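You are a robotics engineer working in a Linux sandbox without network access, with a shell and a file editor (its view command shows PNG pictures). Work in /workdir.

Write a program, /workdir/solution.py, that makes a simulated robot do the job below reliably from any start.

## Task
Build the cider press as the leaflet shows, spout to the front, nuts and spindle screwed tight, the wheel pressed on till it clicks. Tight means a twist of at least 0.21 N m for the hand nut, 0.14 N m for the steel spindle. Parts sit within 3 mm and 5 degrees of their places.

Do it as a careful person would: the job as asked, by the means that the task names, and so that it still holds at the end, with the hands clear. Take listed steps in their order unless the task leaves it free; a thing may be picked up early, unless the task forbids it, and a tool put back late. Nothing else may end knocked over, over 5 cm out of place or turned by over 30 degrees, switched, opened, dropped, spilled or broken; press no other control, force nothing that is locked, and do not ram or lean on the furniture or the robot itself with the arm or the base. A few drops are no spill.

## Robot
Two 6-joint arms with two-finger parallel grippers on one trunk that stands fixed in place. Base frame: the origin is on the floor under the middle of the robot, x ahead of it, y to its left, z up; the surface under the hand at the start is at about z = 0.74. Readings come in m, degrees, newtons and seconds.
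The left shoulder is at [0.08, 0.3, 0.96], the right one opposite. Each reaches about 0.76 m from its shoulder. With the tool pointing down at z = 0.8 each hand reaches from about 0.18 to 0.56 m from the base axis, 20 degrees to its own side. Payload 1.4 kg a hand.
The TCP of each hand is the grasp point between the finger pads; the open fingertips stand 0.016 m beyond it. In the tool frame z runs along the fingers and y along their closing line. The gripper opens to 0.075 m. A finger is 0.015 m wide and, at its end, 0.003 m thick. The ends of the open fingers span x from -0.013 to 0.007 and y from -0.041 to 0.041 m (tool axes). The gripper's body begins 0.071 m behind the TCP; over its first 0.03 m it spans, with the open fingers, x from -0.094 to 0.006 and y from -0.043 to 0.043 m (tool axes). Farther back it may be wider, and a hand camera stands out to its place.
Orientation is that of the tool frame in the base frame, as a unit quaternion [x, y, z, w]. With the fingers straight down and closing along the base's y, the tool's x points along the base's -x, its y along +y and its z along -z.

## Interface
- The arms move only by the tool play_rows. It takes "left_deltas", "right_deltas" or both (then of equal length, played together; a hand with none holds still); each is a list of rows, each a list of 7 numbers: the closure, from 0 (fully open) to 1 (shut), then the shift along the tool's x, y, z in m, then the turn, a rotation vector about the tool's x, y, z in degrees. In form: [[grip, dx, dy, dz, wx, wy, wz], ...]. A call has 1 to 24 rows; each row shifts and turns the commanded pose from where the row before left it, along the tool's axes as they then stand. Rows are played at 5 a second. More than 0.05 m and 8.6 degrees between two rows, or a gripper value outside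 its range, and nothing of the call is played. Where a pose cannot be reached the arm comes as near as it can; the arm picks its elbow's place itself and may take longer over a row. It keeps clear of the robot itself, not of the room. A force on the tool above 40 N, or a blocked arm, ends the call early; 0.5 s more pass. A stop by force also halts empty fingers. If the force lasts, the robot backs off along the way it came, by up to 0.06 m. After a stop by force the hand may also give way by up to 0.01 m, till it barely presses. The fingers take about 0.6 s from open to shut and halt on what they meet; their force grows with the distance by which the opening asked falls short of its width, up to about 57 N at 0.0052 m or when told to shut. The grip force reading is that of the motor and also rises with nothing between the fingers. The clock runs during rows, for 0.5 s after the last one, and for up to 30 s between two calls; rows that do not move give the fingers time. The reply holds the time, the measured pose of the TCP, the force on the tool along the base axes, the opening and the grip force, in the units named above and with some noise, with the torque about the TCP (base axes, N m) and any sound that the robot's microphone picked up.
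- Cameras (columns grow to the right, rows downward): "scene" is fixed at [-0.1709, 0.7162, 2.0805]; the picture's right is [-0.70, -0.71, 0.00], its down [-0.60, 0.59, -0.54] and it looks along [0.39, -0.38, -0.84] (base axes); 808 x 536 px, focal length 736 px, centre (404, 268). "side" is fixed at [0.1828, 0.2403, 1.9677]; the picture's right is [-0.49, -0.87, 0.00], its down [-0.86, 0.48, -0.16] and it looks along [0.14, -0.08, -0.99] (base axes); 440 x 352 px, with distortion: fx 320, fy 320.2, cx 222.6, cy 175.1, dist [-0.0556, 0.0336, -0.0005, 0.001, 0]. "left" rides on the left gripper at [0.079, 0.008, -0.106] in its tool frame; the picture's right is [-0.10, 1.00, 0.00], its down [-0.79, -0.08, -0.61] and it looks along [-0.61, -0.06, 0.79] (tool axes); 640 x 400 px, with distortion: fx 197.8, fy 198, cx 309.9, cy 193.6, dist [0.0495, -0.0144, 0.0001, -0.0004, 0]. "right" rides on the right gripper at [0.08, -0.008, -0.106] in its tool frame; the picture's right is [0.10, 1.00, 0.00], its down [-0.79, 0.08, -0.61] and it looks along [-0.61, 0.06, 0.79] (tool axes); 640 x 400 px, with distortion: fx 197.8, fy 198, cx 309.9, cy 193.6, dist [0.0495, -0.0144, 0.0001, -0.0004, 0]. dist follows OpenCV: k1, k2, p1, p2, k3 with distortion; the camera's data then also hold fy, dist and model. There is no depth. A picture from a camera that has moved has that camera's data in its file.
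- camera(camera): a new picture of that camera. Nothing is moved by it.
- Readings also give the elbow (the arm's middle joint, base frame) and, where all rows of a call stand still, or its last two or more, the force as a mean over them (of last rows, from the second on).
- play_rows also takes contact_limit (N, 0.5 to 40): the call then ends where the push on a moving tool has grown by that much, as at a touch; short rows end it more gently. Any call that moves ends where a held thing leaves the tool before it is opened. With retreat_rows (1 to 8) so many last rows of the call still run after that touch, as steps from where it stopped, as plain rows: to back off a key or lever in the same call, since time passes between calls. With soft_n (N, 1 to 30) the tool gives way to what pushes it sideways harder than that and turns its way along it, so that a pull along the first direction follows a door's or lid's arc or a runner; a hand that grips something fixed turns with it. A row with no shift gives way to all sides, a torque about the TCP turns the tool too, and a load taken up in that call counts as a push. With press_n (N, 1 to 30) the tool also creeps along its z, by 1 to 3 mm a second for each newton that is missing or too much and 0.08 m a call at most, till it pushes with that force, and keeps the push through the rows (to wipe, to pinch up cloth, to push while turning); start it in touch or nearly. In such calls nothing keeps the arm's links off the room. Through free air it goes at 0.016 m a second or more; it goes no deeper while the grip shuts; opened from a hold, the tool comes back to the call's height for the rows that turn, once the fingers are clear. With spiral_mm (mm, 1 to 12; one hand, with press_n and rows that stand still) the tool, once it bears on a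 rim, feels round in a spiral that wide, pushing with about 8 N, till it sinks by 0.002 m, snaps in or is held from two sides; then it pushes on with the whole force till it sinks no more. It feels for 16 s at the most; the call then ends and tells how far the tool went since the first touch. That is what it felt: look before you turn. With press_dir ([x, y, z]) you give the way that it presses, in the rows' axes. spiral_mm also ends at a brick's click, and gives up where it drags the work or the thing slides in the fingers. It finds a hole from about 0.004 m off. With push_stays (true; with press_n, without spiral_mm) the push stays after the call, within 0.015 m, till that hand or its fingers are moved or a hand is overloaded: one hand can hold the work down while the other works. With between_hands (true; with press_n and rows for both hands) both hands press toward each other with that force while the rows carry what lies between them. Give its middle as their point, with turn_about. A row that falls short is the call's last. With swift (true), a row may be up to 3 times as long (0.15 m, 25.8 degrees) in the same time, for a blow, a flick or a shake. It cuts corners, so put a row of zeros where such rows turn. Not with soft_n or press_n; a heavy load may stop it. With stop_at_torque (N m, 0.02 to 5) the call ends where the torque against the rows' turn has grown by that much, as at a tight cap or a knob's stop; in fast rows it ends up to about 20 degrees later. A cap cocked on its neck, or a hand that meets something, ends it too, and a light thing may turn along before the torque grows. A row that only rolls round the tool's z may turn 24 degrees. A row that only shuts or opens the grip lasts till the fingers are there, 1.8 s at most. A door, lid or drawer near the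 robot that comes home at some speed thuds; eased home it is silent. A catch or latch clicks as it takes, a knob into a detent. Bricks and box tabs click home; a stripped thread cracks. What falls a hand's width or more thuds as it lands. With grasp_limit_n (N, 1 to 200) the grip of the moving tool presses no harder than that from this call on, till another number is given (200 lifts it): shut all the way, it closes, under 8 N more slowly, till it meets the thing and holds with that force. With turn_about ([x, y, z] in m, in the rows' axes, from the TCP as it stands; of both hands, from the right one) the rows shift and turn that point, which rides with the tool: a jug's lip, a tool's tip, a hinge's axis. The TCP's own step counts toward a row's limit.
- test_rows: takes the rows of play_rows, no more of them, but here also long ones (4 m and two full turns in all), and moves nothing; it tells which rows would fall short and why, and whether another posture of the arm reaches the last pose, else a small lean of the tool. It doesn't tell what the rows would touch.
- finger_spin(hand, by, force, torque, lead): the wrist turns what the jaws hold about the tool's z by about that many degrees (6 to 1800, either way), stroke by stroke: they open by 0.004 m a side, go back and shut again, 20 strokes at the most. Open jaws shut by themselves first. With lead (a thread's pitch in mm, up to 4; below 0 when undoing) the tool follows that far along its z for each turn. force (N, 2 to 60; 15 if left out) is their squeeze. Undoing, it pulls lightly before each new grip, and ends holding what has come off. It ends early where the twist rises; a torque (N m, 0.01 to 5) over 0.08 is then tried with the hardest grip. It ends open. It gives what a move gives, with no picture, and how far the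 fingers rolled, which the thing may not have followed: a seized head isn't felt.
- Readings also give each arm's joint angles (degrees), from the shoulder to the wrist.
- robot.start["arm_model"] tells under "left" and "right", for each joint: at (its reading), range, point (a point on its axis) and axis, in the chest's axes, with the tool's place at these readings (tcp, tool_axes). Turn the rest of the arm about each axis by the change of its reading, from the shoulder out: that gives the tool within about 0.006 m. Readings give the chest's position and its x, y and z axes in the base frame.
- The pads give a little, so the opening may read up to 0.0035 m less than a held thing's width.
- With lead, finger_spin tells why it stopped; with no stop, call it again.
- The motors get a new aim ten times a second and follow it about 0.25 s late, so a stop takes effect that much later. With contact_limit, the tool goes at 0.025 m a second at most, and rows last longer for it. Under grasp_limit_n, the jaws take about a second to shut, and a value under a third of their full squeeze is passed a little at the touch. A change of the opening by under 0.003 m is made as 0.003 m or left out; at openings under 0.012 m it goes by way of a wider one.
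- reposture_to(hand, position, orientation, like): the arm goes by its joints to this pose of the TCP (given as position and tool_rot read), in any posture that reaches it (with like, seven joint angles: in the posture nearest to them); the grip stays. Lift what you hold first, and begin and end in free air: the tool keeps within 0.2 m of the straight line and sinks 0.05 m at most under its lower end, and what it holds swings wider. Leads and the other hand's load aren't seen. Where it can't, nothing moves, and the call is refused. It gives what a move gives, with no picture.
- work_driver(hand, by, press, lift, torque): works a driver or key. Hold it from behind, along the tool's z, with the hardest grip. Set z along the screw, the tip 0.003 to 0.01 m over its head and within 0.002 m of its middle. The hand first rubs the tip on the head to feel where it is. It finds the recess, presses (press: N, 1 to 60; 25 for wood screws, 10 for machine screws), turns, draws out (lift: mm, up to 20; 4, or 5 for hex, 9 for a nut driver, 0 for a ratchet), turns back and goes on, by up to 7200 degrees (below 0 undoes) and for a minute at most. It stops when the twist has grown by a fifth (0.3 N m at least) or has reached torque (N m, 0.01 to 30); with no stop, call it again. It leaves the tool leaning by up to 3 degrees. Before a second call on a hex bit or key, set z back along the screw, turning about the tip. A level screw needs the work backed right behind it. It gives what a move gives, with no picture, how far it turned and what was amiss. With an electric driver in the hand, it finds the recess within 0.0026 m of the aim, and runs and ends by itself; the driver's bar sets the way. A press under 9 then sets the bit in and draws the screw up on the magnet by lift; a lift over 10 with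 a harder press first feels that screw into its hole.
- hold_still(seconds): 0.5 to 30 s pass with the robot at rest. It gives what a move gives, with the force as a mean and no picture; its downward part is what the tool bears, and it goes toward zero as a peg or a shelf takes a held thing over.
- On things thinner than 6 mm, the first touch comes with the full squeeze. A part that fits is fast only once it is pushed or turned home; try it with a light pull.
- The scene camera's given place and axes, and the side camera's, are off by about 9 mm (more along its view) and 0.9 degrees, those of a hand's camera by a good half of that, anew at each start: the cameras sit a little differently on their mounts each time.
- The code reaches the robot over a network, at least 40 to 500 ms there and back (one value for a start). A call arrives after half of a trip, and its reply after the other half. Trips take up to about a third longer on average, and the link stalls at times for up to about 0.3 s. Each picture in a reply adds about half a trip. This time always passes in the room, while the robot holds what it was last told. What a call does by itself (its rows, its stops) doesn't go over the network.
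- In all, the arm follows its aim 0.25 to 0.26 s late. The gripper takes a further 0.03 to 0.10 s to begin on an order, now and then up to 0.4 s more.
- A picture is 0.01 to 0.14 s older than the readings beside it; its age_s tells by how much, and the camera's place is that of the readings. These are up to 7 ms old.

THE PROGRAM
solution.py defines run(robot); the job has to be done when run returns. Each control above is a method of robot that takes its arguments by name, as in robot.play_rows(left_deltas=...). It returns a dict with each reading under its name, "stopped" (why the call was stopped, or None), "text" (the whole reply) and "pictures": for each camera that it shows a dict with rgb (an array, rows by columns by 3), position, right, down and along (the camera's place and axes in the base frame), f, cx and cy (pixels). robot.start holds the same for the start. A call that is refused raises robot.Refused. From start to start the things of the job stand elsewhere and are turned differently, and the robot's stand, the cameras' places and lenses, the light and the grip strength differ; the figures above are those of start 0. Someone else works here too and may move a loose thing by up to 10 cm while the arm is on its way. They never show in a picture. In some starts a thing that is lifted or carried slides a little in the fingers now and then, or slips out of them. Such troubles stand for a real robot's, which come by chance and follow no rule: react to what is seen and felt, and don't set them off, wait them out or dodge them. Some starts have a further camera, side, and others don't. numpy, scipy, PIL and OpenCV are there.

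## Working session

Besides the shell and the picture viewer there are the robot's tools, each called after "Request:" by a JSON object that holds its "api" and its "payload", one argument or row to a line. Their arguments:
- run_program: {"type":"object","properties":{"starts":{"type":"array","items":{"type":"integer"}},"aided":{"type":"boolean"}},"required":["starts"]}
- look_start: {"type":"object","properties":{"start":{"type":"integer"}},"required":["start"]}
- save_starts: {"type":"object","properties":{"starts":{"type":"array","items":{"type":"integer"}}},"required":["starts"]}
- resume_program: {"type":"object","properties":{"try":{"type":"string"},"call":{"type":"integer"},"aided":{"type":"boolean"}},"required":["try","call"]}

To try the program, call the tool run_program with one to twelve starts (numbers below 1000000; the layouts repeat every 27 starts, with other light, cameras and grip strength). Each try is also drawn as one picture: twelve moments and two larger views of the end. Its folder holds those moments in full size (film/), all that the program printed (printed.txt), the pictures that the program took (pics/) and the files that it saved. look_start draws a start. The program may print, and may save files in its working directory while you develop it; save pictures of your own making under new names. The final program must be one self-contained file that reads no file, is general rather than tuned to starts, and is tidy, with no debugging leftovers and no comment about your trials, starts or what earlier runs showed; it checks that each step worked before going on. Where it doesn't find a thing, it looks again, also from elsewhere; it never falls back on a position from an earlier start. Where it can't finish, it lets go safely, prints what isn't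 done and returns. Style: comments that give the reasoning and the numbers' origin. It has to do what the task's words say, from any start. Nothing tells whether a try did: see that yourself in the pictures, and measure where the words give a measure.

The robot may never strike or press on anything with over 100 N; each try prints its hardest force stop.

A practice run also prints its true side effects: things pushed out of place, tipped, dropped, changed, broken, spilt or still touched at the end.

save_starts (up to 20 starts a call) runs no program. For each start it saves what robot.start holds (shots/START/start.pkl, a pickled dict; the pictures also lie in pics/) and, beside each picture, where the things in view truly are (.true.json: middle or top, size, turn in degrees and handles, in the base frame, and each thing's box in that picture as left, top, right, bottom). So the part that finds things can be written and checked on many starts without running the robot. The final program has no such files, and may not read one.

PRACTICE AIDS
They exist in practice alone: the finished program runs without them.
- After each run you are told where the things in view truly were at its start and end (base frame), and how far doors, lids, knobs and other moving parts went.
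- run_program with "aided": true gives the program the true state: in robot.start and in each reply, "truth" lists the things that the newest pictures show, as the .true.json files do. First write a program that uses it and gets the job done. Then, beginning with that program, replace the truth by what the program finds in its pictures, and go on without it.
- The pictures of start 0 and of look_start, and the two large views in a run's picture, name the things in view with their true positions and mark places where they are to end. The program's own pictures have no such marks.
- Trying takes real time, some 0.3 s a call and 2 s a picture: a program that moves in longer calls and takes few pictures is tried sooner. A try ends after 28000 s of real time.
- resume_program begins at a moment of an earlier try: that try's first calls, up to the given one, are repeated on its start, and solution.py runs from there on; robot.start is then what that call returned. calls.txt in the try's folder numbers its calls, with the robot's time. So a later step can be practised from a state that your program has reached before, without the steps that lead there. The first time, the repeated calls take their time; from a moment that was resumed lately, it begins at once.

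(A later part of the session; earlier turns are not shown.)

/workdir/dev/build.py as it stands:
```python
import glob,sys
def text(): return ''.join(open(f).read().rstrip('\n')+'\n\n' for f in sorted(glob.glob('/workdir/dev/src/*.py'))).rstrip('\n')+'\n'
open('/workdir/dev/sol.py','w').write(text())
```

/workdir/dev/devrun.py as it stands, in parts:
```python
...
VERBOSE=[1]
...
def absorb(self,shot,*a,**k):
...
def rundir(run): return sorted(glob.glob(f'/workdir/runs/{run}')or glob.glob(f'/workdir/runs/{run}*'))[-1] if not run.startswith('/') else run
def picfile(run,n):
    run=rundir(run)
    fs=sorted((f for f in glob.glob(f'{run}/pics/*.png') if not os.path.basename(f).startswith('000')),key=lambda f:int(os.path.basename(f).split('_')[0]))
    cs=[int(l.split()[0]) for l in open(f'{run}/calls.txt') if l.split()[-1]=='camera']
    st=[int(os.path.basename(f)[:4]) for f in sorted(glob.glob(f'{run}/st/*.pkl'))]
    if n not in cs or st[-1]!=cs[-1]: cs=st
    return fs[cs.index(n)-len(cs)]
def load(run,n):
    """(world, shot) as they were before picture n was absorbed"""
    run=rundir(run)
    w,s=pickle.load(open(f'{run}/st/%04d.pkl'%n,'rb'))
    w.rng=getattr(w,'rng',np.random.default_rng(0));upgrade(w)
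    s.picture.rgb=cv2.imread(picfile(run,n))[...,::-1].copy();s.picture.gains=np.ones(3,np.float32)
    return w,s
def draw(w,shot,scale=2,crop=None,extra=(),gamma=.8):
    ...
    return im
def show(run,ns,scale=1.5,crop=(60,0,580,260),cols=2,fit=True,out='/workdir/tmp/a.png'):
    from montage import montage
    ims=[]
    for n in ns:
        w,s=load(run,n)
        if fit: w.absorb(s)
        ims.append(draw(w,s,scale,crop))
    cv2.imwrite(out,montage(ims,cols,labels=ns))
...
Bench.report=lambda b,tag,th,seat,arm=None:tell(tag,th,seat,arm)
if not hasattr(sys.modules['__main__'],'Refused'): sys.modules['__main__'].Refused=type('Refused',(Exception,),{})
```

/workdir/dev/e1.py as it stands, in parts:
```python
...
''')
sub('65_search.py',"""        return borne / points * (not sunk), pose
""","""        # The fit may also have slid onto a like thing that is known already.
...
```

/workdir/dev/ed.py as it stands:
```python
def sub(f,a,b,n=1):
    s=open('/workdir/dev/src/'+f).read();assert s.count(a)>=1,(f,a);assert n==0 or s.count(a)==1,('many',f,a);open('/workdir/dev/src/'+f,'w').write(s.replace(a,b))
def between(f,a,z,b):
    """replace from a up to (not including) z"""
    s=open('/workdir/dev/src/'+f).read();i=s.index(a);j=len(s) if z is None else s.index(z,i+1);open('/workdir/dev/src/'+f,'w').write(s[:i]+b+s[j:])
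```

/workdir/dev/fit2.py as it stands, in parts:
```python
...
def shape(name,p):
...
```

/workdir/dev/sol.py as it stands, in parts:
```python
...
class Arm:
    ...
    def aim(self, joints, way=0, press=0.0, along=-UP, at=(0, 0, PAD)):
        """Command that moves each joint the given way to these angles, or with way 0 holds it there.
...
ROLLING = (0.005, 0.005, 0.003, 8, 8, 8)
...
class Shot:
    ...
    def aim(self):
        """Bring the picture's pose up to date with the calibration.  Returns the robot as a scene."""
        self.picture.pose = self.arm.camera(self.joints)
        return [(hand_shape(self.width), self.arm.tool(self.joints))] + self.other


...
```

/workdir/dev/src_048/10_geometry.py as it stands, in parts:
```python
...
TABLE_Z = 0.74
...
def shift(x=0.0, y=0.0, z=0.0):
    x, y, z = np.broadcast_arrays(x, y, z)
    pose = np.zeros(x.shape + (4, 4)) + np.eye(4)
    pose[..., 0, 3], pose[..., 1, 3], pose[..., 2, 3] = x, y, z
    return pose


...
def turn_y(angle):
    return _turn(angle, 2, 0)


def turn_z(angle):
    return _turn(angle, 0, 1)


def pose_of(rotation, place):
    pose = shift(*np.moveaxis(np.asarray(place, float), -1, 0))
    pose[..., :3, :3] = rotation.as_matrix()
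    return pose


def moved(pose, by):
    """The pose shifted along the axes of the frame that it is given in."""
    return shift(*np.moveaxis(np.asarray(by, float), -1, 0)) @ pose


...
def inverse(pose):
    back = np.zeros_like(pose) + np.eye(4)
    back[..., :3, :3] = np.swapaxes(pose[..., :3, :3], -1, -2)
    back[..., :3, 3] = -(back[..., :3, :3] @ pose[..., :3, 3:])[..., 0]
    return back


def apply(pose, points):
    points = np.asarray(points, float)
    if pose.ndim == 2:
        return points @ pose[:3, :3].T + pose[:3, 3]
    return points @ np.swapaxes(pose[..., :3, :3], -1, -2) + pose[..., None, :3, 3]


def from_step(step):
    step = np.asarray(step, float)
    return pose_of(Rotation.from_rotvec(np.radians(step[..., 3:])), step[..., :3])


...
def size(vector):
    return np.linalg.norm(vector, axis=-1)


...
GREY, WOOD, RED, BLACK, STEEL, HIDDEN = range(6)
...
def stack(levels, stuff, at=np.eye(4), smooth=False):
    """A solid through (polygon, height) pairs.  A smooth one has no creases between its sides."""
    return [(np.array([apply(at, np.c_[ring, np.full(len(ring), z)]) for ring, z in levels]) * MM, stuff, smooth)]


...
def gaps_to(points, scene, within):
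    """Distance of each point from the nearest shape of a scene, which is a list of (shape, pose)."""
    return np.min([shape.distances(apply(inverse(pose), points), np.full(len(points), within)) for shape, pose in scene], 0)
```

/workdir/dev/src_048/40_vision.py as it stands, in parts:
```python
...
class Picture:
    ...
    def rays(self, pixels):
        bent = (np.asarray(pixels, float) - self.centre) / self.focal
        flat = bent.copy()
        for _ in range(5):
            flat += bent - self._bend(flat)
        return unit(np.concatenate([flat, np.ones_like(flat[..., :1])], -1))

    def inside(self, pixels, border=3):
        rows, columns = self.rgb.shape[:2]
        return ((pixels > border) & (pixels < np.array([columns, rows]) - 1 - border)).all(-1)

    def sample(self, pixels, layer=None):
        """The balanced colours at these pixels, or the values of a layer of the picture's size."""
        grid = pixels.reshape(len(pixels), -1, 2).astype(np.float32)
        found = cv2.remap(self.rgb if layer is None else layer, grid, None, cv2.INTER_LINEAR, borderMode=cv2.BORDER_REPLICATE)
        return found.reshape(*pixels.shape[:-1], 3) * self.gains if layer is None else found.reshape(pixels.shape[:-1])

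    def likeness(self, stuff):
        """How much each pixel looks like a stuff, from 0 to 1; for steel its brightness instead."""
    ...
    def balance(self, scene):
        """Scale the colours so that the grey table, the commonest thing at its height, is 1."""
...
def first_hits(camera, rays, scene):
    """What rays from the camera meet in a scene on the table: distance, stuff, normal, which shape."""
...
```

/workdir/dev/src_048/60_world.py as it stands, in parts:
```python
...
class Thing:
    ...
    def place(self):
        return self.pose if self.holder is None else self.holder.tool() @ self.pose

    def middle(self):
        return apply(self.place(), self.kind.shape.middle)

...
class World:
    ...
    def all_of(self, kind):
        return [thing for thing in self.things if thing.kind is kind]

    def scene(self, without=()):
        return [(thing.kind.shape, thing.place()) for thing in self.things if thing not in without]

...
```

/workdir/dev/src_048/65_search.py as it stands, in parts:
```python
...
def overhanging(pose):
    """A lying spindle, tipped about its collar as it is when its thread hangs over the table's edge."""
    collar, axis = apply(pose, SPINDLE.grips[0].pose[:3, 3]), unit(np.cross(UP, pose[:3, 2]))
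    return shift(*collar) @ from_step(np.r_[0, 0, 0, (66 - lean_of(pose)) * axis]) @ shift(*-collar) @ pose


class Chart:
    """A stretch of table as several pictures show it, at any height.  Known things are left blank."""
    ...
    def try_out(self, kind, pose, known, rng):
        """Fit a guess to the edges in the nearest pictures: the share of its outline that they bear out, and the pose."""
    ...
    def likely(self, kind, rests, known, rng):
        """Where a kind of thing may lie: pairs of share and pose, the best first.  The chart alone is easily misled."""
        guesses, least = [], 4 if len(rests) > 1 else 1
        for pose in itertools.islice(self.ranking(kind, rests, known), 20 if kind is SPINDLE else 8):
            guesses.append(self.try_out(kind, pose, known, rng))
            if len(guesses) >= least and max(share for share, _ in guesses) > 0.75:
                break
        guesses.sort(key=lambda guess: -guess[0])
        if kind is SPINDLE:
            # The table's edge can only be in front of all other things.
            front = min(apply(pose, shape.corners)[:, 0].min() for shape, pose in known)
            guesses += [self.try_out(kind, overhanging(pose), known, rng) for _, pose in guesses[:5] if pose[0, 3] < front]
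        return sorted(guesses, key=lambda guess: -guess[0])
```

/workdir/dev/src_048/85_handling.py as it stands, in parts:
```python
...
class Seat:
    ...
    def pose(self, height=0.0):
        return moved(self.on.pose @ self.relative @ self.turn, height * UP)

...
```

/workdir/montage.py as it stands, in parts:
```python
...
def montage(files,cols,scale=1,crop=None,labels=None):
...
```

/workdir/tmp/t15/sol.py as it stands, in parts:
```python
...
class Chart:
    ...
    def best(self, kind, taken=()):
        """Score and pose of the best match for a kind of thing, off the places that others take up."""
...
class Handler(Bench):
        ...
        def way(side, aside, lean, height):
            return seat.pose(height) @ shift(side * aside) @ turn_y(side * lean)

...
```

```bash
cd /workdir/dev; cat > heap.py <<'E'
from devrun import *
def evidence(stuff, shots, known, cells):
    """For each of some points, how much pictures speak for a stuff being there that is no part of the known things."""
    votes = np.zeros(len(cells), np.float32)
    for shot in shots:
        picture, robot = shot.picture, shot.aim()
        grid = picture.grid(3)
        depth, shown = (found.reshape(grid.shape[:2]).astype(np.float32) for found in
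                        first_hits(picture.pose, picture.rays(grid.reshape(-1, 2)), known + robot)[:2])
        look = 2 * picture.sample(grid, picture.likeness(stuff)) - 1
        # The same stuff behind tells nothing for it, and steel may only mirror it.
        most = cv2.erode(np.select([np.isin(shown, (stuff, HIDDEN)), shown == STEEL], [0.0, 0.5], 1.0), np.ones((3, 3)))
        seen = apply(inverse(picture.pose), cells)
        pixels = picture.pixels(seen)
        column, row = np.clip(pixels // 3, 0, np.array(depth.shape[::-1]) - 1).astype(int).T
        votes += np.minimum(look, most)[row, column] * picture.inside(pixels) * (size(seen) < cv2.erode(depth, np.ones((3, 3)))[row, column])
    return votes

def heaped(kind, shots, known, middle, rng):
    step = 0.004
    axes = [np.arange(middle[k] - 0.17, middle[k] + 0.17, step) for k in (0, 1)] + [np.arange(TABLE_Z, TABLE_Z + 0.16, step)]
    cells = np.stack(np.meshgrid(*axes, indexing="ij"), -1)
    flat = cells.reshape(-1, 3)
    votes = np.clip(evidence(kind.shape.stuff[0], shots, known, flat), -2, 4)
    votes[votes > -2] -= 3 * (gaps_to(flat[votes > -2], known, 0.001) < -0.001)
    field = votes.reshape(cells.shape[:3])
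    points = kind.shape.cloud - kind.shape.middle

    def scores(poses):
        index = np.moveaxis((apply(poses, points) - flat[0]) / step, -1, 0)
        return map_coordinates(field, index, order=1, cval=-2).mean(-1)

    weights = np.maximum(votes, 0).astype(float) ** 3 + 1e-9
    poses = moved(from_step(np.c_[np.zeros((4000, 3)), Rotation.random(4000, rng).as_rotvec(degrees=True)]), rng.choice(flat, 4000, p=weights / weights.sum()))
    poses = poses[np.argsort(-scores(poses))[:40]]
    for width in np.geomspace(1, 0.1, 25):
        steps = width * rng.normal(0, np.repeat([0.008, 12], 3), (len(poses), 40, 6)) * (np.arange(40) > 0)[:, None]
        tries = poses[:, None] @ from_step(steps)
        poses = tries[np.arange(len(poses)), scores(tries).argmax(1)]
    found = scores(poses)
    order = np.argsort(-found)
    return field, found[order], poses[order] @ shift(*-kind.shape.middle)
from scipy.ndimage import map_coordinates
def state(run, ns):
    pairs=[load(run,n) for n in ns];w=pairs[-1][0];w.absorb(pairs[-1][1])
    shots=[]
    for w0,s in pairs:
        if s is not pairs[-1][1]: s.picture.balance(w0.scene()+s.aim())
        s.arm=[a for a in w.arms if a.hand==s.arm.hand][0];shots.append(s)
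    return w,shots
def calls(run,a,b): return [k for k in (int(os.path.basename(f)[:4]) for f in sorted(glob.glob(rundir(run)+'/st/*.pkl'))) if a<=k<=b]
if __name__=='__main__':
    VERBOSE[0]=0
    run=sys.argv[1];ns=calls(run,int(sys.argv[2]),int(sys.argv[3]));print(ns)
    w,shots=state(run,ns)
    th=[t for t in w.things if t.lost][0];print(th.kind.name,th.middle())
    known=w.scene([th]);rng=np.random.default_rng(0);t=time.time()
    field,sc,poses=heaped(th.kind,shots,known,th.middle(),rng);print(time.time()-t)
    c=Chart(shots,known,th.middle(),(.1,.1));best=(-1,None)
    for s,p in list(zip(sc,poses))[:20:2]:
        sh,q=c.try_out(th.kind,p,known,rng)
        print('%.2f'%s,(apply(p,th.kind.shape.middle)*1e3).round(),p[:3,2].round(2),p[:3,1].round(2),'-> %.2f'%sh,(apply(q,th.kind.shape.middle)*1e3).round(),q[:3,2].round(2),q[:3,1].round(2))
        if sh>best[0]: best=(sh,q)
    th.pose=best[1] if best[0]>0 else poses[0]
    from montage import montage
    ims=[draw(w,s,1.5,(60,0,580,300)) for s in shots[:6]]
    cv2.imwrite('/workdir/tmp/a.png',montage(ims,2,labels=ns[:6]))
    cv2.imwrite('/workdir/tmp/b.png',cv2.resize(np.clip((field.max(2)+2)*42,0,255).astype(np.uint8),None,fx=6,fy=6,interpolation=0))
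E
python heap.py 048_start380 430 490; head -8 src/00_head.py; sed -n 1,40p src/10_geometry.py
```

```text
[434, 438, 442, 445, 449, 452, 458, 461, 464, 467, 470, 475, 479, 482, 485, 488]
stave [0.54 0.14 0.82]
"""Builds the cider press of the leaflet: pan, ring, eight staves, hoop, ram, beam, two nuts, spindle, wheel.

The arms' readings are off by millimetres and degrees, while the parts fit to about one millimetre.  So all is done
by sight: the edges of known shapes in the hand cameras' pictures feed one Kalman filter, which holds the errors of
both arms and the poses of all things.  Each part is taken with a hold that suits its seat, watched on its way in,
and looked at again once the hand has let go.  After a mishap the things are found anew and the step is repeated.
"""
import collections
import contextlib
import functools
import heapq
import itertools

import cv2
import numpy as np
from scipy.optimize import linear_sum_assignment
from scipy.spatial import ConvexHull
from scipy.spatial.transform import Rotation

# --------------------------------------------------------------------------------------
# Poses.  Lengths are in m, angles in degrees, a pose is a 4 x 4 matrix or a stack of them.
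# A step is a small change of pose: three shifts, then a rotation vector.
# --------------------------------------------------------------------------------------

MM = 0.001
TABLE_Z = 0.74
UP = np.array([0.0, 0.0, 1.0])


def shift(x=0.0, y=0.0, z=0.0):
    x, y, z = np.broadcast_arrays(x, y, z)
    pose = np.zeros(x.shape + (4, 4)) + np.eye(4)
    pose[..., 0, 3], pose[..., 1, 3], pose[..., 2, 3] = x, y, z
    return pose


def _turn(angle, i, j):
    angle = np.radians(angle)
    pose = np.zeros(np.shape(angle) + (4, 4)) + np.eye(4)
    pose[..., i, i] = pose[..., j, j] = np.cos(angle)
    pose[..., j, i] = np.sin(angle)
    pose[..., i, j] = -np.sin(angle)
    return pose


def turn_x(angle):
    return _turn(angle, 1, 2)Traceback (most recent call last):
  File "/workdir/dev/heap.py", line 58, in <module>
    field,sc,poses=heaped(th.kind,shots,known,th.middle(),rng);print(time.time()-t)
                   ~~~~~~^^^^^^^^^^^^^^^^^^^^^^^^^^^^^^^^^^^^^
  File "/workdir/dev/heap.py", line 38, in heaped
    tries = poses[:, None] @ from_step(steps)
                             ~~~~~~~~~^^^^^^^
  File "/workdir/dev/sol.py", line 91, in from_step
    return pose_of(Rotation.from_rotvec(np.radians(step[..., 3:])), step[..., :3])
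                   ~~~~~~~~~~~~~~~~~~~~^^^^^^^^^^^^^^^^^^^^^^^^^^^
  File "scipy/spatial/transform/_rotation.pyx", line 1280, in scipy.spatial.transform._rotation.Rotation.from_rotvec
ValueError: Expected `rot_vec` to have shape (3,) or (N, 3), got (40, 40, 3)
```

```bash
cd /workdir/dev; sed -n 52,95p src/10_geometry.py; python - <<'E'
s=open('heap.py').read()
s=s.replace("tries = poses[:, None] @ from_step(steps)","tries = poses[:, None] @ from_step(steps.reshape(-1, 6)).reshape(len(poses), -1, 4, 4)")
open('heap.py','w').write(s)
E
python heap.py 048_start380 430 490
```

```text
    pose = shift(*np.moveaxis(np.asarray(place, float), -1, 0))
    pose[..., :3, :3] = rotation.as_matrix()
    return pose


def moved(pose, by):
    """The pose shifted along the axes of the frame that it is given in."""
    return shift(*np.moveaxis(np.asarray(by, float), -1, 0)) @ pose


def scaled(pose, factor):
    """The pose with its place in another unit."""
    return moved(pose, pose[..., :3, 3] * (factor - 1))


def inverse(pose):
    back = np.zeros_like(pose) + np.eye(4)
    back[..., :3, :3] = np.swapaxes(pose[..., :3, :3], -1, -2)
    back[..., :3, 3] = -(back[..., :3, :3] @ pose[..., :3, 3:])[..., 0]
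    return back


def apply(pose, points):
    points = np.asarray(points, float)
    if pose.ndim == 2:
        return points @ pose[:3, :3].T + pose[:3, 3]
    return points @ np.swapaxes(pose[..., :3, :3], -1, -2) + pose[..., None, :3, 3]


def from_step(step):
    step = np.asarray(step, float)
    return pose_of(Rotation.from_rotvec(np.radians(step[..., 3:])), step[..., :3])


def to_step(pose):
    turn = np.degrees(Rotation.from_matrix(pose[..., :3, :3]).as_rotvec())
    return np.concatenate([pose[..., :3, 3], turn], -1)


def carry_step(pose):
    """Matrix that takes a small step in a pose's own axes to the frame that the pose is given in."""
    axes = pose[:3, :3]
    return np.block([[axes, np.radians(np.cross(pose[:3, 3], axes.T).T)], [np.zeros((3, 3)), axes]])

[434, 438, 442, 445, 449, 452, 458, 461, 464, 467, 470, 475, 479, 482, 485, 488]
stave [0.54 0.14 0.82]
1.3292152881622314
0.48 [582. 188. 793.] [ 0.97 -0.04 -0.25] [-0.02  0.97 -0.24] -> 0.49 [578. 190. 794.] [ 0.94 -0.05 -0.35] [ 0.01  0.99 -0.12]
0.47 [583. 188. 794.] [ 0.97  0.01 -0.23] [ 0.04 -0.99  0.12] -> 0.56 [590. 190. 784.] [1.   0.01 0.06] [ 0.03 -0.99 -0.16]
0.47 [582. 189. 791.] [ 0.95 -0.02 -0.32] [-0.05  0.98 -0.19] -> 0.00 [582. 189. 788.] [ 0.96  0.06 -0.26] [-0.03  0.99  0.14]
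0.47 [583. 188. 795.] [ 0.97  0.01 -0.22] [ 0.03 -0.99  0.11] -> 0.51 [578. 189. 794.] [ 0.92  0.12 -0.36] [ 0.06 -0.98 -0.18]
0.45 [576. 187. 787.] [ 1.    0.03 -0.05] [-0.03  0.99 -0.13] -> 0.66 [576. 192. 784.] [ 0.99  0.08 -0.1 ] [-0.05  0.96  0.29]
0.41 [578. 188. 791.] [-0.98  0.01  0.18] [0.01 1.   0.04] -> 0.43 [575. 186. 786.] [-1.   -0.02  0.  ] [-0.02  1.   -0.01]
0.40 [567. 186. 791.] [-0.98 -0.04  0.17] [ 0.08 -0.98  0.2 ] -> 0.49 [566. 179. 782.] [-1.   -0.03 -0.04] [ 0.01 -0.93  0.37]
0.40 [566. 186. 791.] [-0.98 -0.06  0.18] [ 0.09 -0.98  0.17] -> 0.40 [569. 179. 786.] [-0.97 -0.08  0.23] [ 0.15 -0.94  0.32]
0.40 [560. 188. 788.] [ 1.    0.06 -0.01] [-0.06  0.99 -0.08] -> 0.60 [572. 188. 781.] [ 1.    0.05 -0.01] [-0.04  0.99  0.1 ]
0.39 [578. 187. 787.] [-1.    0.01  0.09] [-0.    1.   -0.09] -> 0.51 [577. 186. 785.] [-0.98 -0.07  0.16] [-0.07  1.   -0.02]
```

```bash
cd /workdir/dev; python - <<'E'
from heap import *
w,s=load('048_start380',488);print(w.things[0].pose.round(4)*1000)
E
```

```text
[[ 999.9   12.5   -0.1  575.2]
 [ -12.5  999.9   -0.    93.7]
 [   0.     0.  1000.   740. ]
 [   0.     0.     0.  1000. ]]
```

View /workdir/tmp/a.png

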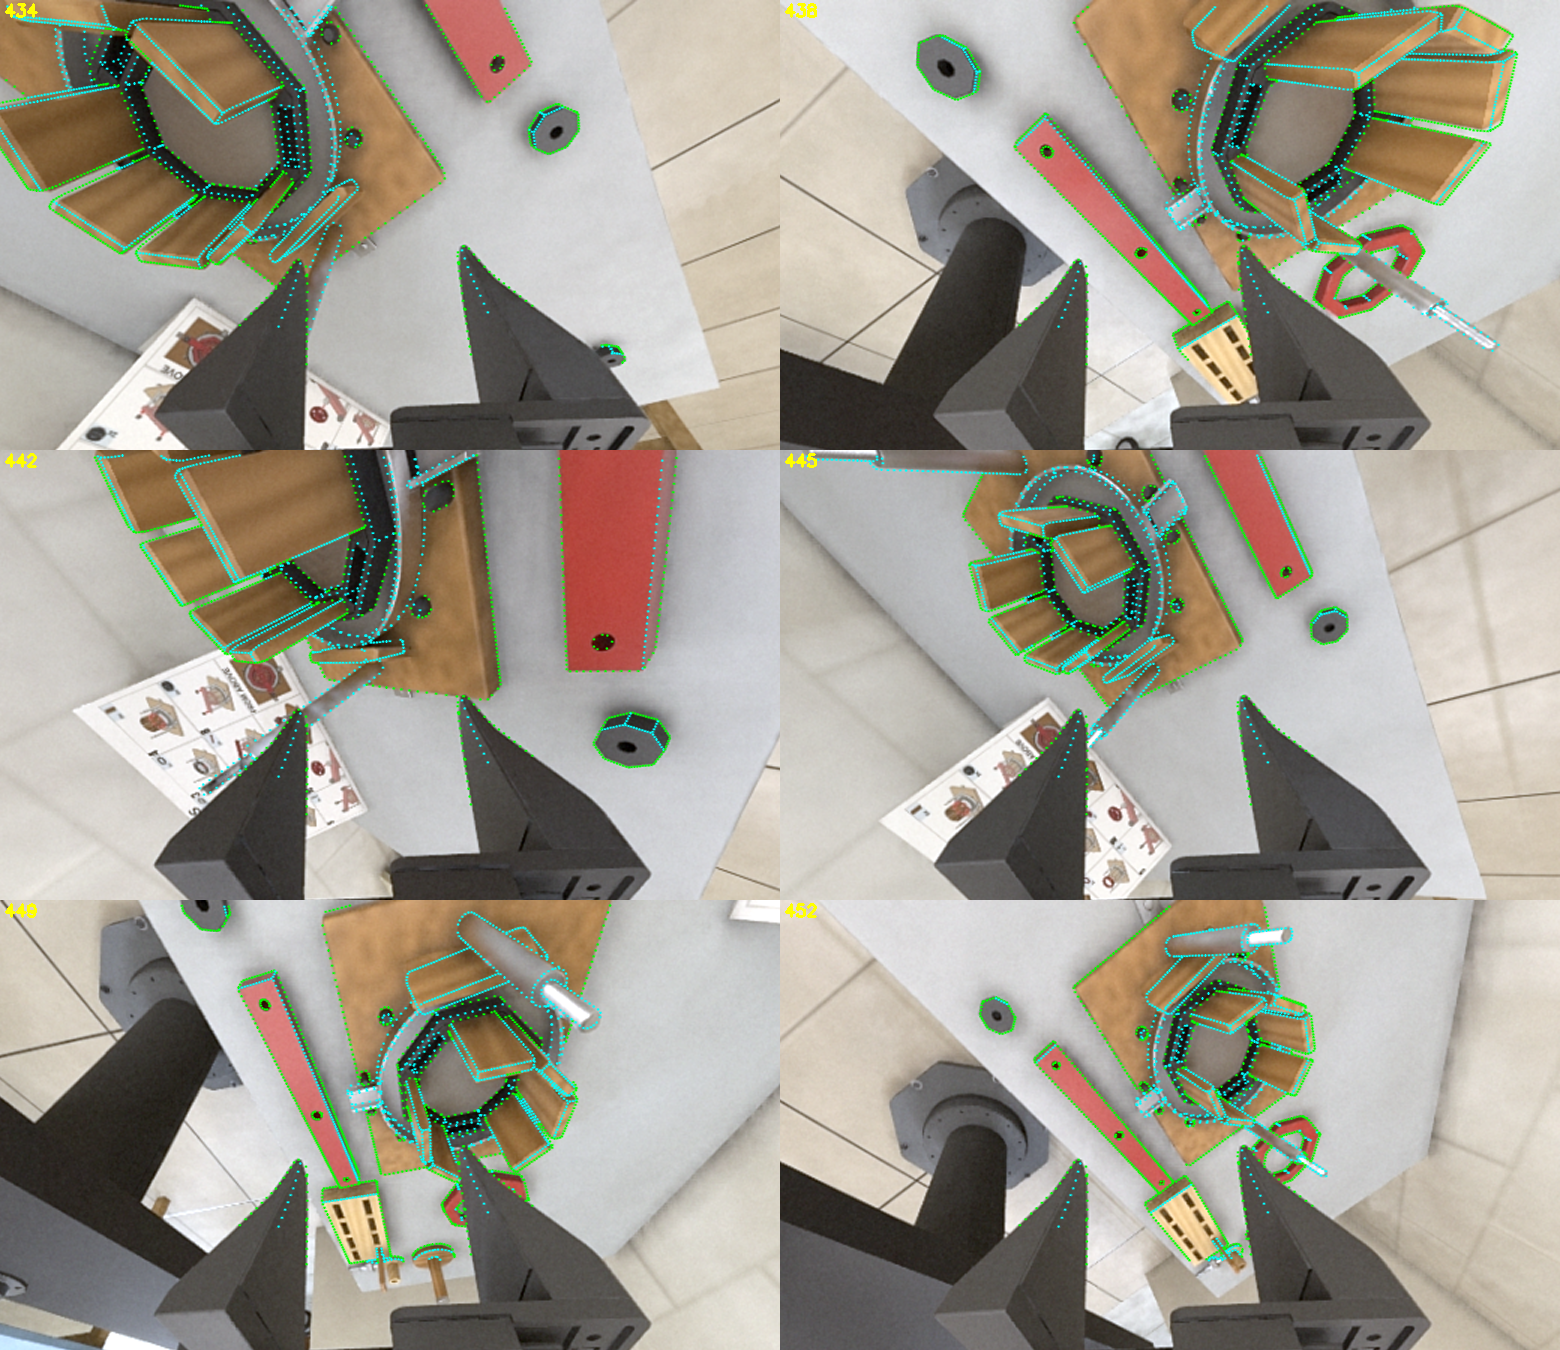

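View /workdir/tmp/b.png

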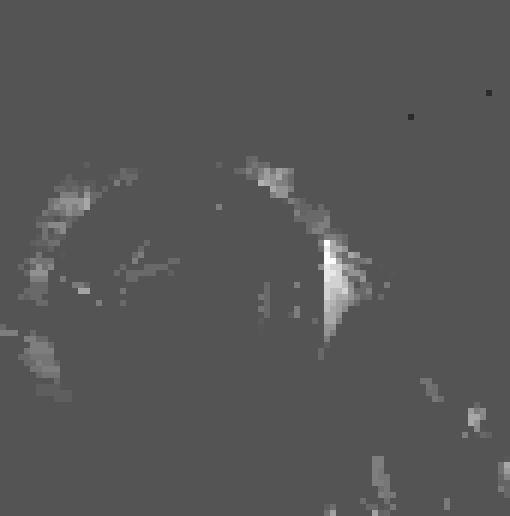

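```bash
cd /workdir/dev; cat > t61.py <<'E'
from heap import *
VERBOSE[0]=0
run='048_start380'
for a,b in ((430,450),(430,490),(495,546),(550,602)):
    w,shots=state(run,calls(run,a,b));th=[t for t in w.things if t.lost][0];known=w.scene([th]);rng=np.random.default_rng(0)
    c=Chart(shots,known,th.middle(),(.1,.1))
    p=w.things[0].pose@shift(-.004,.102,.042)@turn_z(2)@turn_y(90)@shift(*-STAVE.shape.middle)
    for _ in range(4):
        t=time.time();sh,q=c.try_out(STAVE,p,known,rng);print('%.2f'%sh,(apply(p,STAVE.shape.middle)*1e3).round(),(apply(q,STAVE.shape.middle)*1e3).round(),q[:3,2].round(2),q[:3,1].round(2),'%.1f'%(time.time()-t))
print(len(STAVE.shape.cloud))
E
python t61.py; tail -30 ../runs/045_start339/printed.txt | cut -c1-200; sed -n 355,385p ../runs/045_start339/log.txt | cut -c1-180
```

```text
0.71 [573. 196. 782.] [575. 191. 780.] [1.   0.04 0.01] [-0.04  0.98  0.22] 0.1
0.72 [573. 196. 782.] [575. 191. 780.] [1.   0.04 0.  ] [-0.04  0.98  0.22] 0.1
0.76 [573. 196. 782.] [574. 194. 781.] [ 1.    0.04 -0.01] [-0.03  0.93  0.36] 0.1
0.72 [573. 196. 782.] [575. 191. 780.] [1.   0.04 0.  ] [-0.04  0.97  0.22] 0.1
0.73 [573. 196. 782.] [574. 191. 782.] [ 1.    0.04 -0.01] [-0.04  0.98  0.22] 0.1
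0.69 [573. 196. 782.] [573. 189. 781.] [ 1.    0.04 -0.01] [-0.04  0.99  0.15] 0.1
0.81 [573. 196. 782.] [573. 194. 782.] [ 1.    0.03 -0.01] [-0.03  0.93  0.37] 0.1
0.68 [573. 196. 782.] [574. 191. 781.] [ 1.    0.04 -0.02] [-0.04  0.97  0.23] 0.1
0.67 [573. 196. 782.] [574. 190. 781.] [1.   0.02 0.  ] [-0.02  0.99  0.16] 0.1
0.61 [573. 196. 782.] [574. 188. 782.] [1.   0.03 0.03] [-0.03  1.    0.09] 0.1
0.63 [573. 196. 782.] [574. 190. 781.] [ 1.    0.03 -0.  ] [-0.03  0.98  0.19] 0.1
0.61 [573. 196. 782.] [575. 188. 782.] [1.   0.04 0.03] [-0.04  1.    0.08] 0.1
0.82 [573. 196. 782.] [575. 194. 780.] [ 1.    0.03 -0.  ] [-0.03  0.91  0.4 ] 0.1
0.83 [573. 196. 782.] [575. 194. 780.] [ 1.    0.03 -0.  ] [-0.02  0.92  0.4 ] 0.1
0.82 [573. 196. 782.] [575. 194. 780.] [ 1.    0.03 -0.  ] [-0.02  0.92  0.4 ] 0.1
0.82 [573. 196. 782.] [575. 194. 780.] [ 1.    0.03 -0.  ] [-0.03  0.91  0.4 ] 0.1
53
hoop: the stave was not found. | hoop: the hoop did not go into its seat. | ram: the ram did not go into its seat. | SKIP to the beam from 11 [(10, 2), (11, 8)] | !! call 2859 heard snap  | LATE BUILT
++ done 9 stave fails 0 at [-2.2 -60.9 30.0 | 0.3 0.1 -2.0] truth None
== snap s09 call 547 t 1082.5
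  #550 l cam 2.4mm 0.38° (0.3s) bas98/82
  #554 l cam 0.9mm 0.24° (0.3s) bas96/120
  #557 l cam 1.1mm 0.13° (0.3s) bas96/104 sta44/78
  #560 l cam 1.8mm 0.33° (0.3s) bas99/113
  #563 l cam 1.0mm 0.40° (0.2s) bas94/163
    find stave 0.00 [0.44 0.07 0.82] tilt 90 False 563  F [ 0.5 -1.2  0.5] w75.0 m71/76  
    find stave 0.00 [0.44 0.07 0.82] tilt 89 False 563  F [ 0.5 -1.2  0.5] w75.0 m71/76  
  #567 l cam 0.3mm 0.20° (0.2s) bas99/158
  #571 l cam 0.6mm 0.21° (0.2s) bas97/171
    find stave 0.00 [0.44 0.07 0.83] tilt 99 False 571  F [-0.4 -0.1 -0.3] w75.0 m98/67  
    find stave 0.00 [0.44 0.07 0.83] tilt 90 False 571  F [-0.4 -0.1 -0.3] w75.0 m98/67  
  #574 l cam 1.5mm 0.34° (0.2s) bas98/118
  #577 l cam 1.0mm 0.26° (0.1s) bas100/46
  #580 l cam 0.5mm 0.11° (0.1s) 
  #583 l cam 0.5mm 0.14° (0.1s) 
  #586 l cam 0.5mm 0.22° (0.1s) 
  #591 r cam 1.1mm 0.24° (0.2s) bas97/151
  #594 r cam 1.1mm 0.30° (0.2s) bas95/93
  #597 r cam 0.7mm 0.16° (0.2s) bas99/151
  #600 r cam 1.9mm 0.24° (0.1s) bas100/42
  #603 r cam 0.9mm 0.32° (0.1s) bas95/64
  #609 l cam 0.8mm 0.12° (0.2s) bas87/64 sta34/143
    find stave 0.48 [0.73 0.3  0.75] tilt 107 False 609  F [0.9 0.2 1.1] w75.0 m34/143  
    find stave 0.37 [0.73 0.3  0.75] tilt 95 False 609  F [0.9 0.2 1.1] w75.0 m34/143  
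While fitting the hoop: the stave was not found.
== snap t0609 call 609 t 1199.2
-- fit 10 hoop call 614 t 1209.2
    direct hoop 0.9 614  F [-2.1  0.6 -1.1] w75.0   
    take hoop right grip 0 tilt 33 at [ 0.67 -0.18  0.75] None
```

```bash
cd /workdir/dev; cat ed.py; python - <<'E'
from ed import *
sub('00_head.py',"from scipy.optimize import","from scipy.ndimage import map_coordinates\nfrom scipy.optimize import")
sub('65_search.py','''            guesses += [self.try_out(kind, overhanging(pose), known, rng) for _, pose in guesses[:5] if pose[0, 3] < front]
        return sorted(guesses, key=lambda guess: -guess[0])
''','''            guesses += [self.try_out(kind, overhanging(pose), known, rng) for _, pose in guesses[:5] if pose[0, 3] < front]
        return sorted(guesses, key=lambda guess: -guess[0])

    def votes(self, stuff, known, points):
        """For each point, how many pictures show a stuff there that the known things lack, less those that deny it."""
        votes, around = np.zeros(len(points)), np.ones((3, 3))
        for shot in self.shots:
            picture, scene, grid = shot.picture, known + shot.aim(), shot.picture.grid(3)
            depth, behind = (found.reshape(grid.shape[:2]) for found in
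                             first_hits(picture.pose, picture.rays(grid.reshape(-1, 2)), scene)[:2])
            # In front of the same stuff a picture can only deny it, and steel may just mirror it.
            most = cv2.erode(np.select([np.isin(behind, (stuff, HIDDEN)), behind == STEEL], [0.0, 0.5], 1.0), around)
            vote = np.minimum(2 * picture.sample(grid, picture.likeness(stuff)) - 1, most)
            seen = apply(inverse(picture.pose), points)
            pixels = picture.pixels(seen)
            column, row = np.clip(pixels // 3, 0, np.array(depth.shape[::-1]) - 1).astype(int).T
            votes += vote[row, column] * picture.inside(pixels) * (size(seen) < cv2.erode(depth, around)[row, column])
        votes[votes > -2] -= 3 * (gaps_to(points[votes > -2], known, 0.001) < -0.001)
        return np.clip(votes, -2, 4)

    def heaped(self, kind, known, place, rng):
        """Share and pose of a thing that has fallen onto or against others near a place, and may lie in any way.

        Random poses are first drawn toward the room that has the most votes, then fitted to the edges.
        """
        low, step, centring = np.r_[place[:2] - 0.17, TABLE_Z], 0.004, shift(*-kind.shape.middle)
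        cells = low + step * np.moveaxis(np.indices((85, 85, 50)), 0, -1)
        votes = self.votes(kind.shape.stuff[0], known, cells.reshape(-1, 3))

        def scores(poses):
            points = (apply(poses @ centring, kind.shape.cloud) - low) / step
            return map_coordinates(votes.reshape(cells.shape[:3]), np.moveaxis(points, -1, 0), order=1, cval=-2).mean(-1)

        def jolts(width, count):
            return from_step(rng.normal(0, width * np.array(ROLLING), (count, 6)))

        odds = np.maximum(votes, 0.001) ** 3
        poses = pose_of(Rotation.random(4000, rng), rng.choice(cells.reshape(-1, 3), 4000, p=odds / odds.sum())) @ jolts(4, 4000)
        poses = poses[np.argsort(-scores(poses))[:40]]
        for width in np.geomspace(1.6, 0.15, 25):
            tries = np.concatenate([poses[:, None], poses[:, None] @ jolts(width, 40)], 1)
            poses = tries[np.arange(len(poses)), scores(tries).argmax(1)]
        guesses = [self.try_out(kind, pose @ centring, known, rng) for pose in poses[np.argsort(-scores(poses))[:20]]]
        for jolt in jolts(0.6, 60):
            guesses.sort(key=lambda guess: -guess[0])
            guesses.append(self.try_out(kind, guesses[rng.integers(3)][1] @ inverse(centring) @ jolt @ centring, known, rng))
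        share, pose = max(guesses, key=lambda guess: guess[0])
        self.last_score = scores(pose @ inverse(centring)), scores(poses).max()
        return share, pose
''')
E
python build.py; cat > t62.py <<'E'
from heap import *
VERBOSE[0]=0
from montage import montage
ims=[];labs=[]
def trial(run,a,b,pick=None,add=False,seeds=2):
    ns=calls(run,a,b);w,shots=state(run,ns);th=pick(w) if pick else [t for t in w.things if t.lost][0];known=w.scene([th])
    c=Chart(shots,known,th.middle(),(.1,.1));place=th.middle()
    for seed in range(seeds):
        rng=np.random.default_rng(seed)
        t=time.time();sh,q=c.heaped(th.kind,known,place,rng);print(run,len(ns),th.kind.name,'%.2f'%sh,np.round(c.last_score,2),(apply(q,th.kind.shape.middle)*1e3).round(),q[:3,2].round(2),q[:3,1].round(2),'%.1f'%(time.time()-t),flush=True)
    th.pose=q
    for s in sorted(shots,key=lambda s:size(s.picture.pose[:3,3]-th.middle()))[:2]: ims.append(draw(w,s,1.5,(60,0,580,300)));labs.append(s.n)
    sh,q=c.heaped(th.kind,w.scene(),place,rng);print('   false','%.2f'%sh,np.round(c.last_score,2),(apply(q,th.kind.shape.middle)*1e3).round())
if __name__=='__main__':
    for a,b in ((430,450),(430,490),(495,546),(550,602)): trial('048_start380',a,b)
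    cv2.imwrite('/workdir/tmp/a.png',montage(ims,2,labels=labs))
E
python t62.py
```

```text
def sub(f,a,b,n=1):
    s=open('/workdir/dev/src/'+f).read();assert s.count(a)>=1,(f,a);assert n==0 or s.count(a)==1,('many',f,a);open('/workdir/dev/src/'+f,'w').write(s.replace(a,b))
def between(f,a,z,b):
    """replace from a up to (not including) z"""
    s=open('/workdir/dev/src/'+f).read();i=s.index(a);j=len(s) if z is None else s.index(z,i+1);open('/workdir/dev/src/'+f,'w').write(s[:i]+b+s[j:])Traceback (most recent call last):
  File "<stdin>", line 2, in <module>
  File "/workdir/dev/ed.py", line 2, in sub
    s=open('/workdir/dev/src/'+f).read();assert s.count(a)>=1,(f,a);assert n==0 or s.count(a)==1,('many',f,a);open('/workdir/dev/src/'+f,'w').write(s.replace(a,b))
                                                ^^^^^^^^^^^^^
AssertionError: ('00_head.py', 'from scipy.optimize import')
Traceback (most recent call last):
  File "/workdir/dev/t62.py", line 15, in <module>
    for a,b in ((430,450),(430,490),(495,546),(550,602)): trial('048_start380',a,b)
                                                          ~~~~~^^^^^^^^^^^^^^^^^^^^
  File "/workdir/dev/t62.py", line 10, in trial
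    t=time.time();sh,q=c.heaped(th.kind,known,place,rng);print(run,len(ns),th.kind.name,'%.2f'%sh,np.round(c.last_score,2),(apply(q,th.kind.shape.middle)*1e3).round(),q[:3,2].round(2),q[:3,1].round(2),'%.1f'%(time.time()-t),flush=True)
                       ^^^^^^^^
AttributeError: 'Chart' object has no attribute 'heaped'
```

```bash
cd /workdir/dev; cat > e1.py <<'E'
from ed import *
sub('10_geometry.py',"from scipy.optimize import","from scipy.ndimage import map_coordinates\nfrom scipy.optimize import")
sub('65_search.py','''            guesses += [self.try_out(kind, overhanging(pose), known, rng) for _, pose in guesses[:5] if pose[0, 3] < front]
        return sorted(guesses, key=lambda guess: -guess[0])
''','''            guesses += [self.try_out(kind, overhanging(pose), known, rng) for _, pose in guesses[:5] if pose[0, 3] < front]
        return sorted(guesses, key=lambda guess: -guess[0])

    def votes(self, stuff, known, points):
        """For each point, how many pictures show a stuff there that the known things lack, less those that deny it."""
        votes, around = np.zeros(len(points)), np.ones((3, 3))
        for shot in self.shots:
            picture, scene, grid = shot.picture, known + shot.aim(), shot.picture.grid(3)
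            depth, behind = (found.reshape(grid.shape[:2]) for found in
                             first_hits(picture.pose, picture.rays(grid.reshape(-1, 2)), scene)[:2])
            # In front of the same stuff a picture can only deny it, and steel may just mirror it.
            most = cv2.erode(np.select([np.isin(behind, (stuff, HIDDEN)), behind == STEEL], [0.0, 0.5], 1.0), around)
            vote = np.minimum(2 * picture.sample(grid, picture.likeness(stuff)) - 1, most)
            seen = apply(inverse(picture.pose), points)
            pixels = picture.pixels(seen)
            column, row = np.clip(pixels // 3, 0, np.array(depth.shape[::-1]) - 1).astype(int).T
            votes += vote[row, column] * picture.inside(pixels) * (size(seen) < cv2.erode(depth, around)[row, column])
        votes[votes > -2] -= 3 * (gaps_to(points[votes > -2], known, 0.001) < -0.001)
        return np.clip(votes, -2, 4)

    def heaped(self, kind, known, place, rng):
        """Share and pose of a thing that has fallen onto or against others near a place, and may lie in any way.

        Random poses are first drawn toward the room that has the most votes, then fitted to the edges.
        """
        low, step, centring = np.r_[place[:2] - 0.17, TABLE_Z], 0.004, shift(*-kind.shape.middle)
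        cells = low + step * np.moveaxis(np.indices((85, 85, 50)), 0, -1)
        votes = self.votes(kind.shape.stuff[0], known, cells.reshape(-1, 3))

        def scores(poses):
            points = (apply(poses @ centring, kind.shape.cloud) - low) / step
            return map_coordinates(votes.reshape(cells.shape[:3]), np.moveaxis(points, -1, 0), order=1, cval=-2).mean(-1)

        def jolts(width, count):
            return from_step(rng.normal(0, width * np.array(ROLLING), (count, 6)))

        odds = np.maximum(votes, 0.001) ** 3
        poses = pose_of(Rotation.random(4000, rng), rng.choice(cells.reshape(-1, 3), 4000, p=odds / odds.sum())) @ jolts(4, 4000)
        poses = poses[np.argsort(-scores(poses))[:40]]
        for width in np.geomspace(1.6, 0.15, 25):
            tries = np.concatenate([poses[:, None], poses[:, None] @ jolts(width, 40)], 1)
            poses = tries[np.arange(len(poses)), scores(tries).argmax(1)]
        guesses = [self.try_out(kind, pose @ centring, known, rng) for pose in poses[np.argsort(-scores(poses))[:20]]]
        for jolt in jolts(0.6, 60):
            guesses.sort(key=lambda guess: -guess[0])
            guesses.append(self.try_out(kind, guesses[rng.integers(3)][1] @ inverse(centring) @ jolt @ centring, known, rng))
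        share, pose = max(guesses, key=lambda guess: guess[0])
        self.last_score = scores(pose @ inverse(centring)), scores(poses).max()
        return share, pose
''')
E
python e1.py; python build.py; python t62.py
```

```text
048_start380 5 stave 0.81 [0.01 0.17] [575. 195. 781.] [-1.   -0.03 -0.02] [ 0.03 -0.91 -0.4 ] 8.1
048_start380 5 stave 0.81 [-0.01  0.18] [575. 195. 781.] [-1.   -0.03 -0.02] [ 0.03 -0.91 -0.4 ] 7.7
   false 0.74 [-1.05  0.07] [566. 194. 783.]
048_start380 16 stave 0.83 [0.25 0.5 ] [573. 194. 782.] [ 1.    0.03 -0.02] [-0.02  0.93  0.37] 9.9
048_start380 16 stave 0.82 [0.26 0.45] [574. 194. 782.] [ 1.    0.03 -0.01] [-0.02  0.92  0.39] 10.5
   false 0.52 [-0.74 -0.03] [510. -20. 767.]
048_start380 14 stave 0.81 [-0.    0.08] [574. 195. 783.] [ 1.    0.03 -0.01] [-0.02  0.9   0.43] 9.7
048_start380 14 stave 0.82 [-0.02  0.08] [572. 195. 784.] [-1.   -0.03  0.  ] [ 0.02 -0.91 -0.42] 9.3
   false 0.71 [-0.44  0.  ] [479.  11. 768.]
048_start380 15 stave 0.85 [-0.01  0.42] [575. 194. 780.] [ 1.    0.03 -0.  ] [ 0.02 -0.91 -0.41] 10.9
048_start380 15 stave 0.84 [0.13 0.4 ] [575. 194. 780.] [1.   0.03 0.02] [-0.04  0.91  0.41] 10.7
   false 0.65 [-0.48 -0.01] [574. 201. 790.]
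```

```bash
cd /workdir/dev; python - <<'E'
from ed import *
between('65_search.py','''        def jolts(width, count):''',None,'''        def jolts(width, count):
            return from_step(rng.normal(0, width * np.array(ROLLING), (count, 6)))

        def fitted(pose):
            # Grain and gaps in wood can pass for edges, but true finds have hardly any votes against them.
            share, pose = self.try_out(kind, pose @ centring, known, rng)
            return share + min(scores(pose @ inverse(centring)) + 0.1, 0), pose @ inverse(centring)

        odds = np.maximum(votes, 0.001) ** 3
        poses = pose_of(Rotation.random(4000, rng), rng.choice(cells.reshape(-1, 3), 4000, p=odds / odds.sum())) @ jolts(4, 4000)
        poses = poses[np.argsort(-scores(poses))[:40]]
        for width in np.geomspace(1.6, 0.15, 25):
            tries = np.concatenate([poses[:, None], poses[:, None] @ jolts(width, 40)], 1)
            poses = tries[np.arange(len(poses)), scores(tries).argmax(1)]
        guesses = [fitted(pose) for pose in poses[np.argsort(-scores(poses))[:20]]]
        for jolt in jolts(0.6, 60):
            guesses.sort(key=lambda guess: -guess[0])
            guesses.append(fitted(guesses[rng.integers(3)][1] @ jolt))
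        share, pose = max(guesses, key=lambda guess: guess[0])
        return share, pose @ centring
''')
E
python build.py; sed -i 's/np.round(c.last_score,2),//g' t62.py; cd ..; for r in runs/045_* runs/048_*; do grep -H -n "left the tool; \|slipped out" $r/log.txt | grep While | cut -c1-130; done; for r in 048_start381 048_start402 048_start387 045_start350; do echo $r; grep -A22 "While.*left the tool" runs/$r/log.txt | grep "snap t\|find\|-- fit" | cut -c1-120; done
```

```text
runs/045_start332/log.txt:436:While fitting the ram: the right arm was stopped: stopped in row 7 (right hand): the held thing left
runs/045_start334/log.txt:307:While fitting the stave: the right arm was stopped: stopped in row 7 (right hand): the held thing le
runs/045_start334/log.txt:318:While fitting the stave: the right arm was stopped: stopped in row 6 (right hand): the held thing le
runs/045_start348/log.txt:832:While fitting the spindle: the right arm was stopped: stopped in row 6 (right hand): the held thing 
runs/045_start361/log.txt:250:While fitting the stave: the right arm was stopped: stopped in row 7 (right hand): the held thing le
runs/045_start361/log.txt:413:While fitting the ram: the right arm was stopped: stopped in row 9 (right hand): the held thing left
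runs/048_start380/log.txt:291:While fitting the stave: the right arm was stopped: stopped in row 18 (right hand): the held thing l
runs/048_start381/log.txt:374:While fitting the ram: the right arm was stopped: stopped in row 14 (right hand): the held thing lef
runs/048_start381/log.txt:878:While fitting the wheel: the left arm was stopped: stopped in row 5 (left hand): the held thing left
runs/048_start387/log.txt:294:While fitting the stave: the right arm was stopped: stopped in row 6 (right hand): the held thing le
runs/048_start402/log.txt:816:While fitting the wheel: the left arm was stopped: stopped in row 11 (left hand): the held thing lef
runs/048_start404/log.txt:115:While fitting the pan: the left arm was stopped: stopped in row 5 (left hand): the held thing left t
048_start381
== snap t0523 call 523 t 1062.0
    find ram 0.92 [ 0.67 -0.16  0.8 ] tilt 0 True 538  F [ 0.3 -0.3  0.6] w74.8 m96/129  
    find ram 0.26 [ 0.67 -0.16  0.8 ] tilt 118 True 538  F [ 0.3 -0.3  0.6] w74.8 m96/129  
-- fit 11 ram call 538 t 1091.1
== snap t1586 call 1586 t 3190.0
    find wheel 0.90 [0.58 0.52 0.75] tilt 0 True 1602  F [ 0.4 -0.1  0.3] w74.8 m92/190  
    find wheel 0.49 [0.58 0.52 0.75] tilt 161 True 1602  F [ 0.4 -0.1  0.3] w74.8 m92/190  
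-- fit 16 wheel call 1602 t 3222.6
048_start402
== snap t1498 call 1498 t 2896.0
    find wheel 0.91 [0.61 0.43 0.75] tilt 0 True 1514  F [-1.1 -0.3  0.6] w75.0 m97/177  
    find wheel 0.44 [0.61 0.43 0.75] tilt 173 True 1514  F [-1.1 -0.3  0.6] w75.0 m97/177  
-- fit 16 wheel call 1514 t 2929.0
048_start387
== snap t0458 call 458 t 853.2
-- fit 8 stave call 470 t 871.7
045_start350
```

```bash
cd /workdir/dev; cat > t63.py <<'E'
from t62 import *
trial('048_start380',430,450);trial('048_start380',495,546)
trial('048_start381',523,538);trial('048_start381',1586,1602);trial('048_start402',1498,1514)
trial('045_start339',548,609,pick=lambda w:min(w.all_of(STAVE),key=lambda t:size(t.middle()-[.44,.07,.82])))
cv2.imwrite('/workdir/tmp/a.png',montage(ims[4:],2,labels=labs[4:]))
E
sed -i 's/th=pick(w) if pick else \[t for t in w.things if t.lost\]\[0\]/th=pick(w) if pick else [t for t in w.things if t.lost or t.fallen][0]/' t62.py; python t63.py
```

```text
048_start380 5 stave 0.80 [575. 195. 783.] [-1.   -0.04 -0.01] [ 0.04 -0.91 -0.41] 8.1
048_start380 5 stave 0.81 [575. 195. 781.] [-1.   -0.03 -0.02] [ 0.03 -0.91 -0.4 ] 8.7
   false 0.50 [652. 261. 895.]
048_start380 14 stave 0.81 [574. 195. 783.] [ 1.    0.03 -0.01] [-0.02  0.9   0.43] 9.3
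048_start380 14 stave 0.82 [572. 195. 784.] [-1.   -0.03  0.  ] [ 0.02 -0.91 -0.42] 9.1
   false 0.45 [511. -22. 769.]
048_start381 3 ram 0.95 [ 671. -163.  798.] [-0. -0.  1.] [-0.88  0.47 -0.  ] 9.0
048_start381 3 ram 0.95 [ 672. -163.  798.] [-0.  0.  1.] [-0.47 -0.88 -0.  ] 9.0
   false -0.05 [523. -48. 823.]
048_start381 3 wheel 0.91 [577. 518. 755.] [0.02 0.   1.  ] [ 0.84 -0.55 -0.01] 8.2
048_start381 3 wheel 0.92 [577. 518. 755.] [0. 0. 1.] [-0.06 -1.    0.  ] 8.1
   false 0.25 [644. 376. 888.]
048_start402 3 wheel 0.93 [611. 428. 751.] [0.   0.04 1.  ] [-0.48 -0.87  0.04] 8.4
048_start402 3 wheel 0.93 [610. 428. 752.] [0. 0. 1.] [-0.52  0.85 -0.  ] 8.5
   false 0.19 [611. 275. 901.]
045_start339 18 stave 0.92 [439.  74. 836.] [-0.09  0.   -1.  ] [-0.99 -0.05  0.09] 14.7
045_start339 18 stave 0.93 [439.  74. 836.] [-0.1   0.01 -1.  ] [ 0.99  0.04 -0.1 ] 14.6
   false 0.90 [458. 110. 821.]
```

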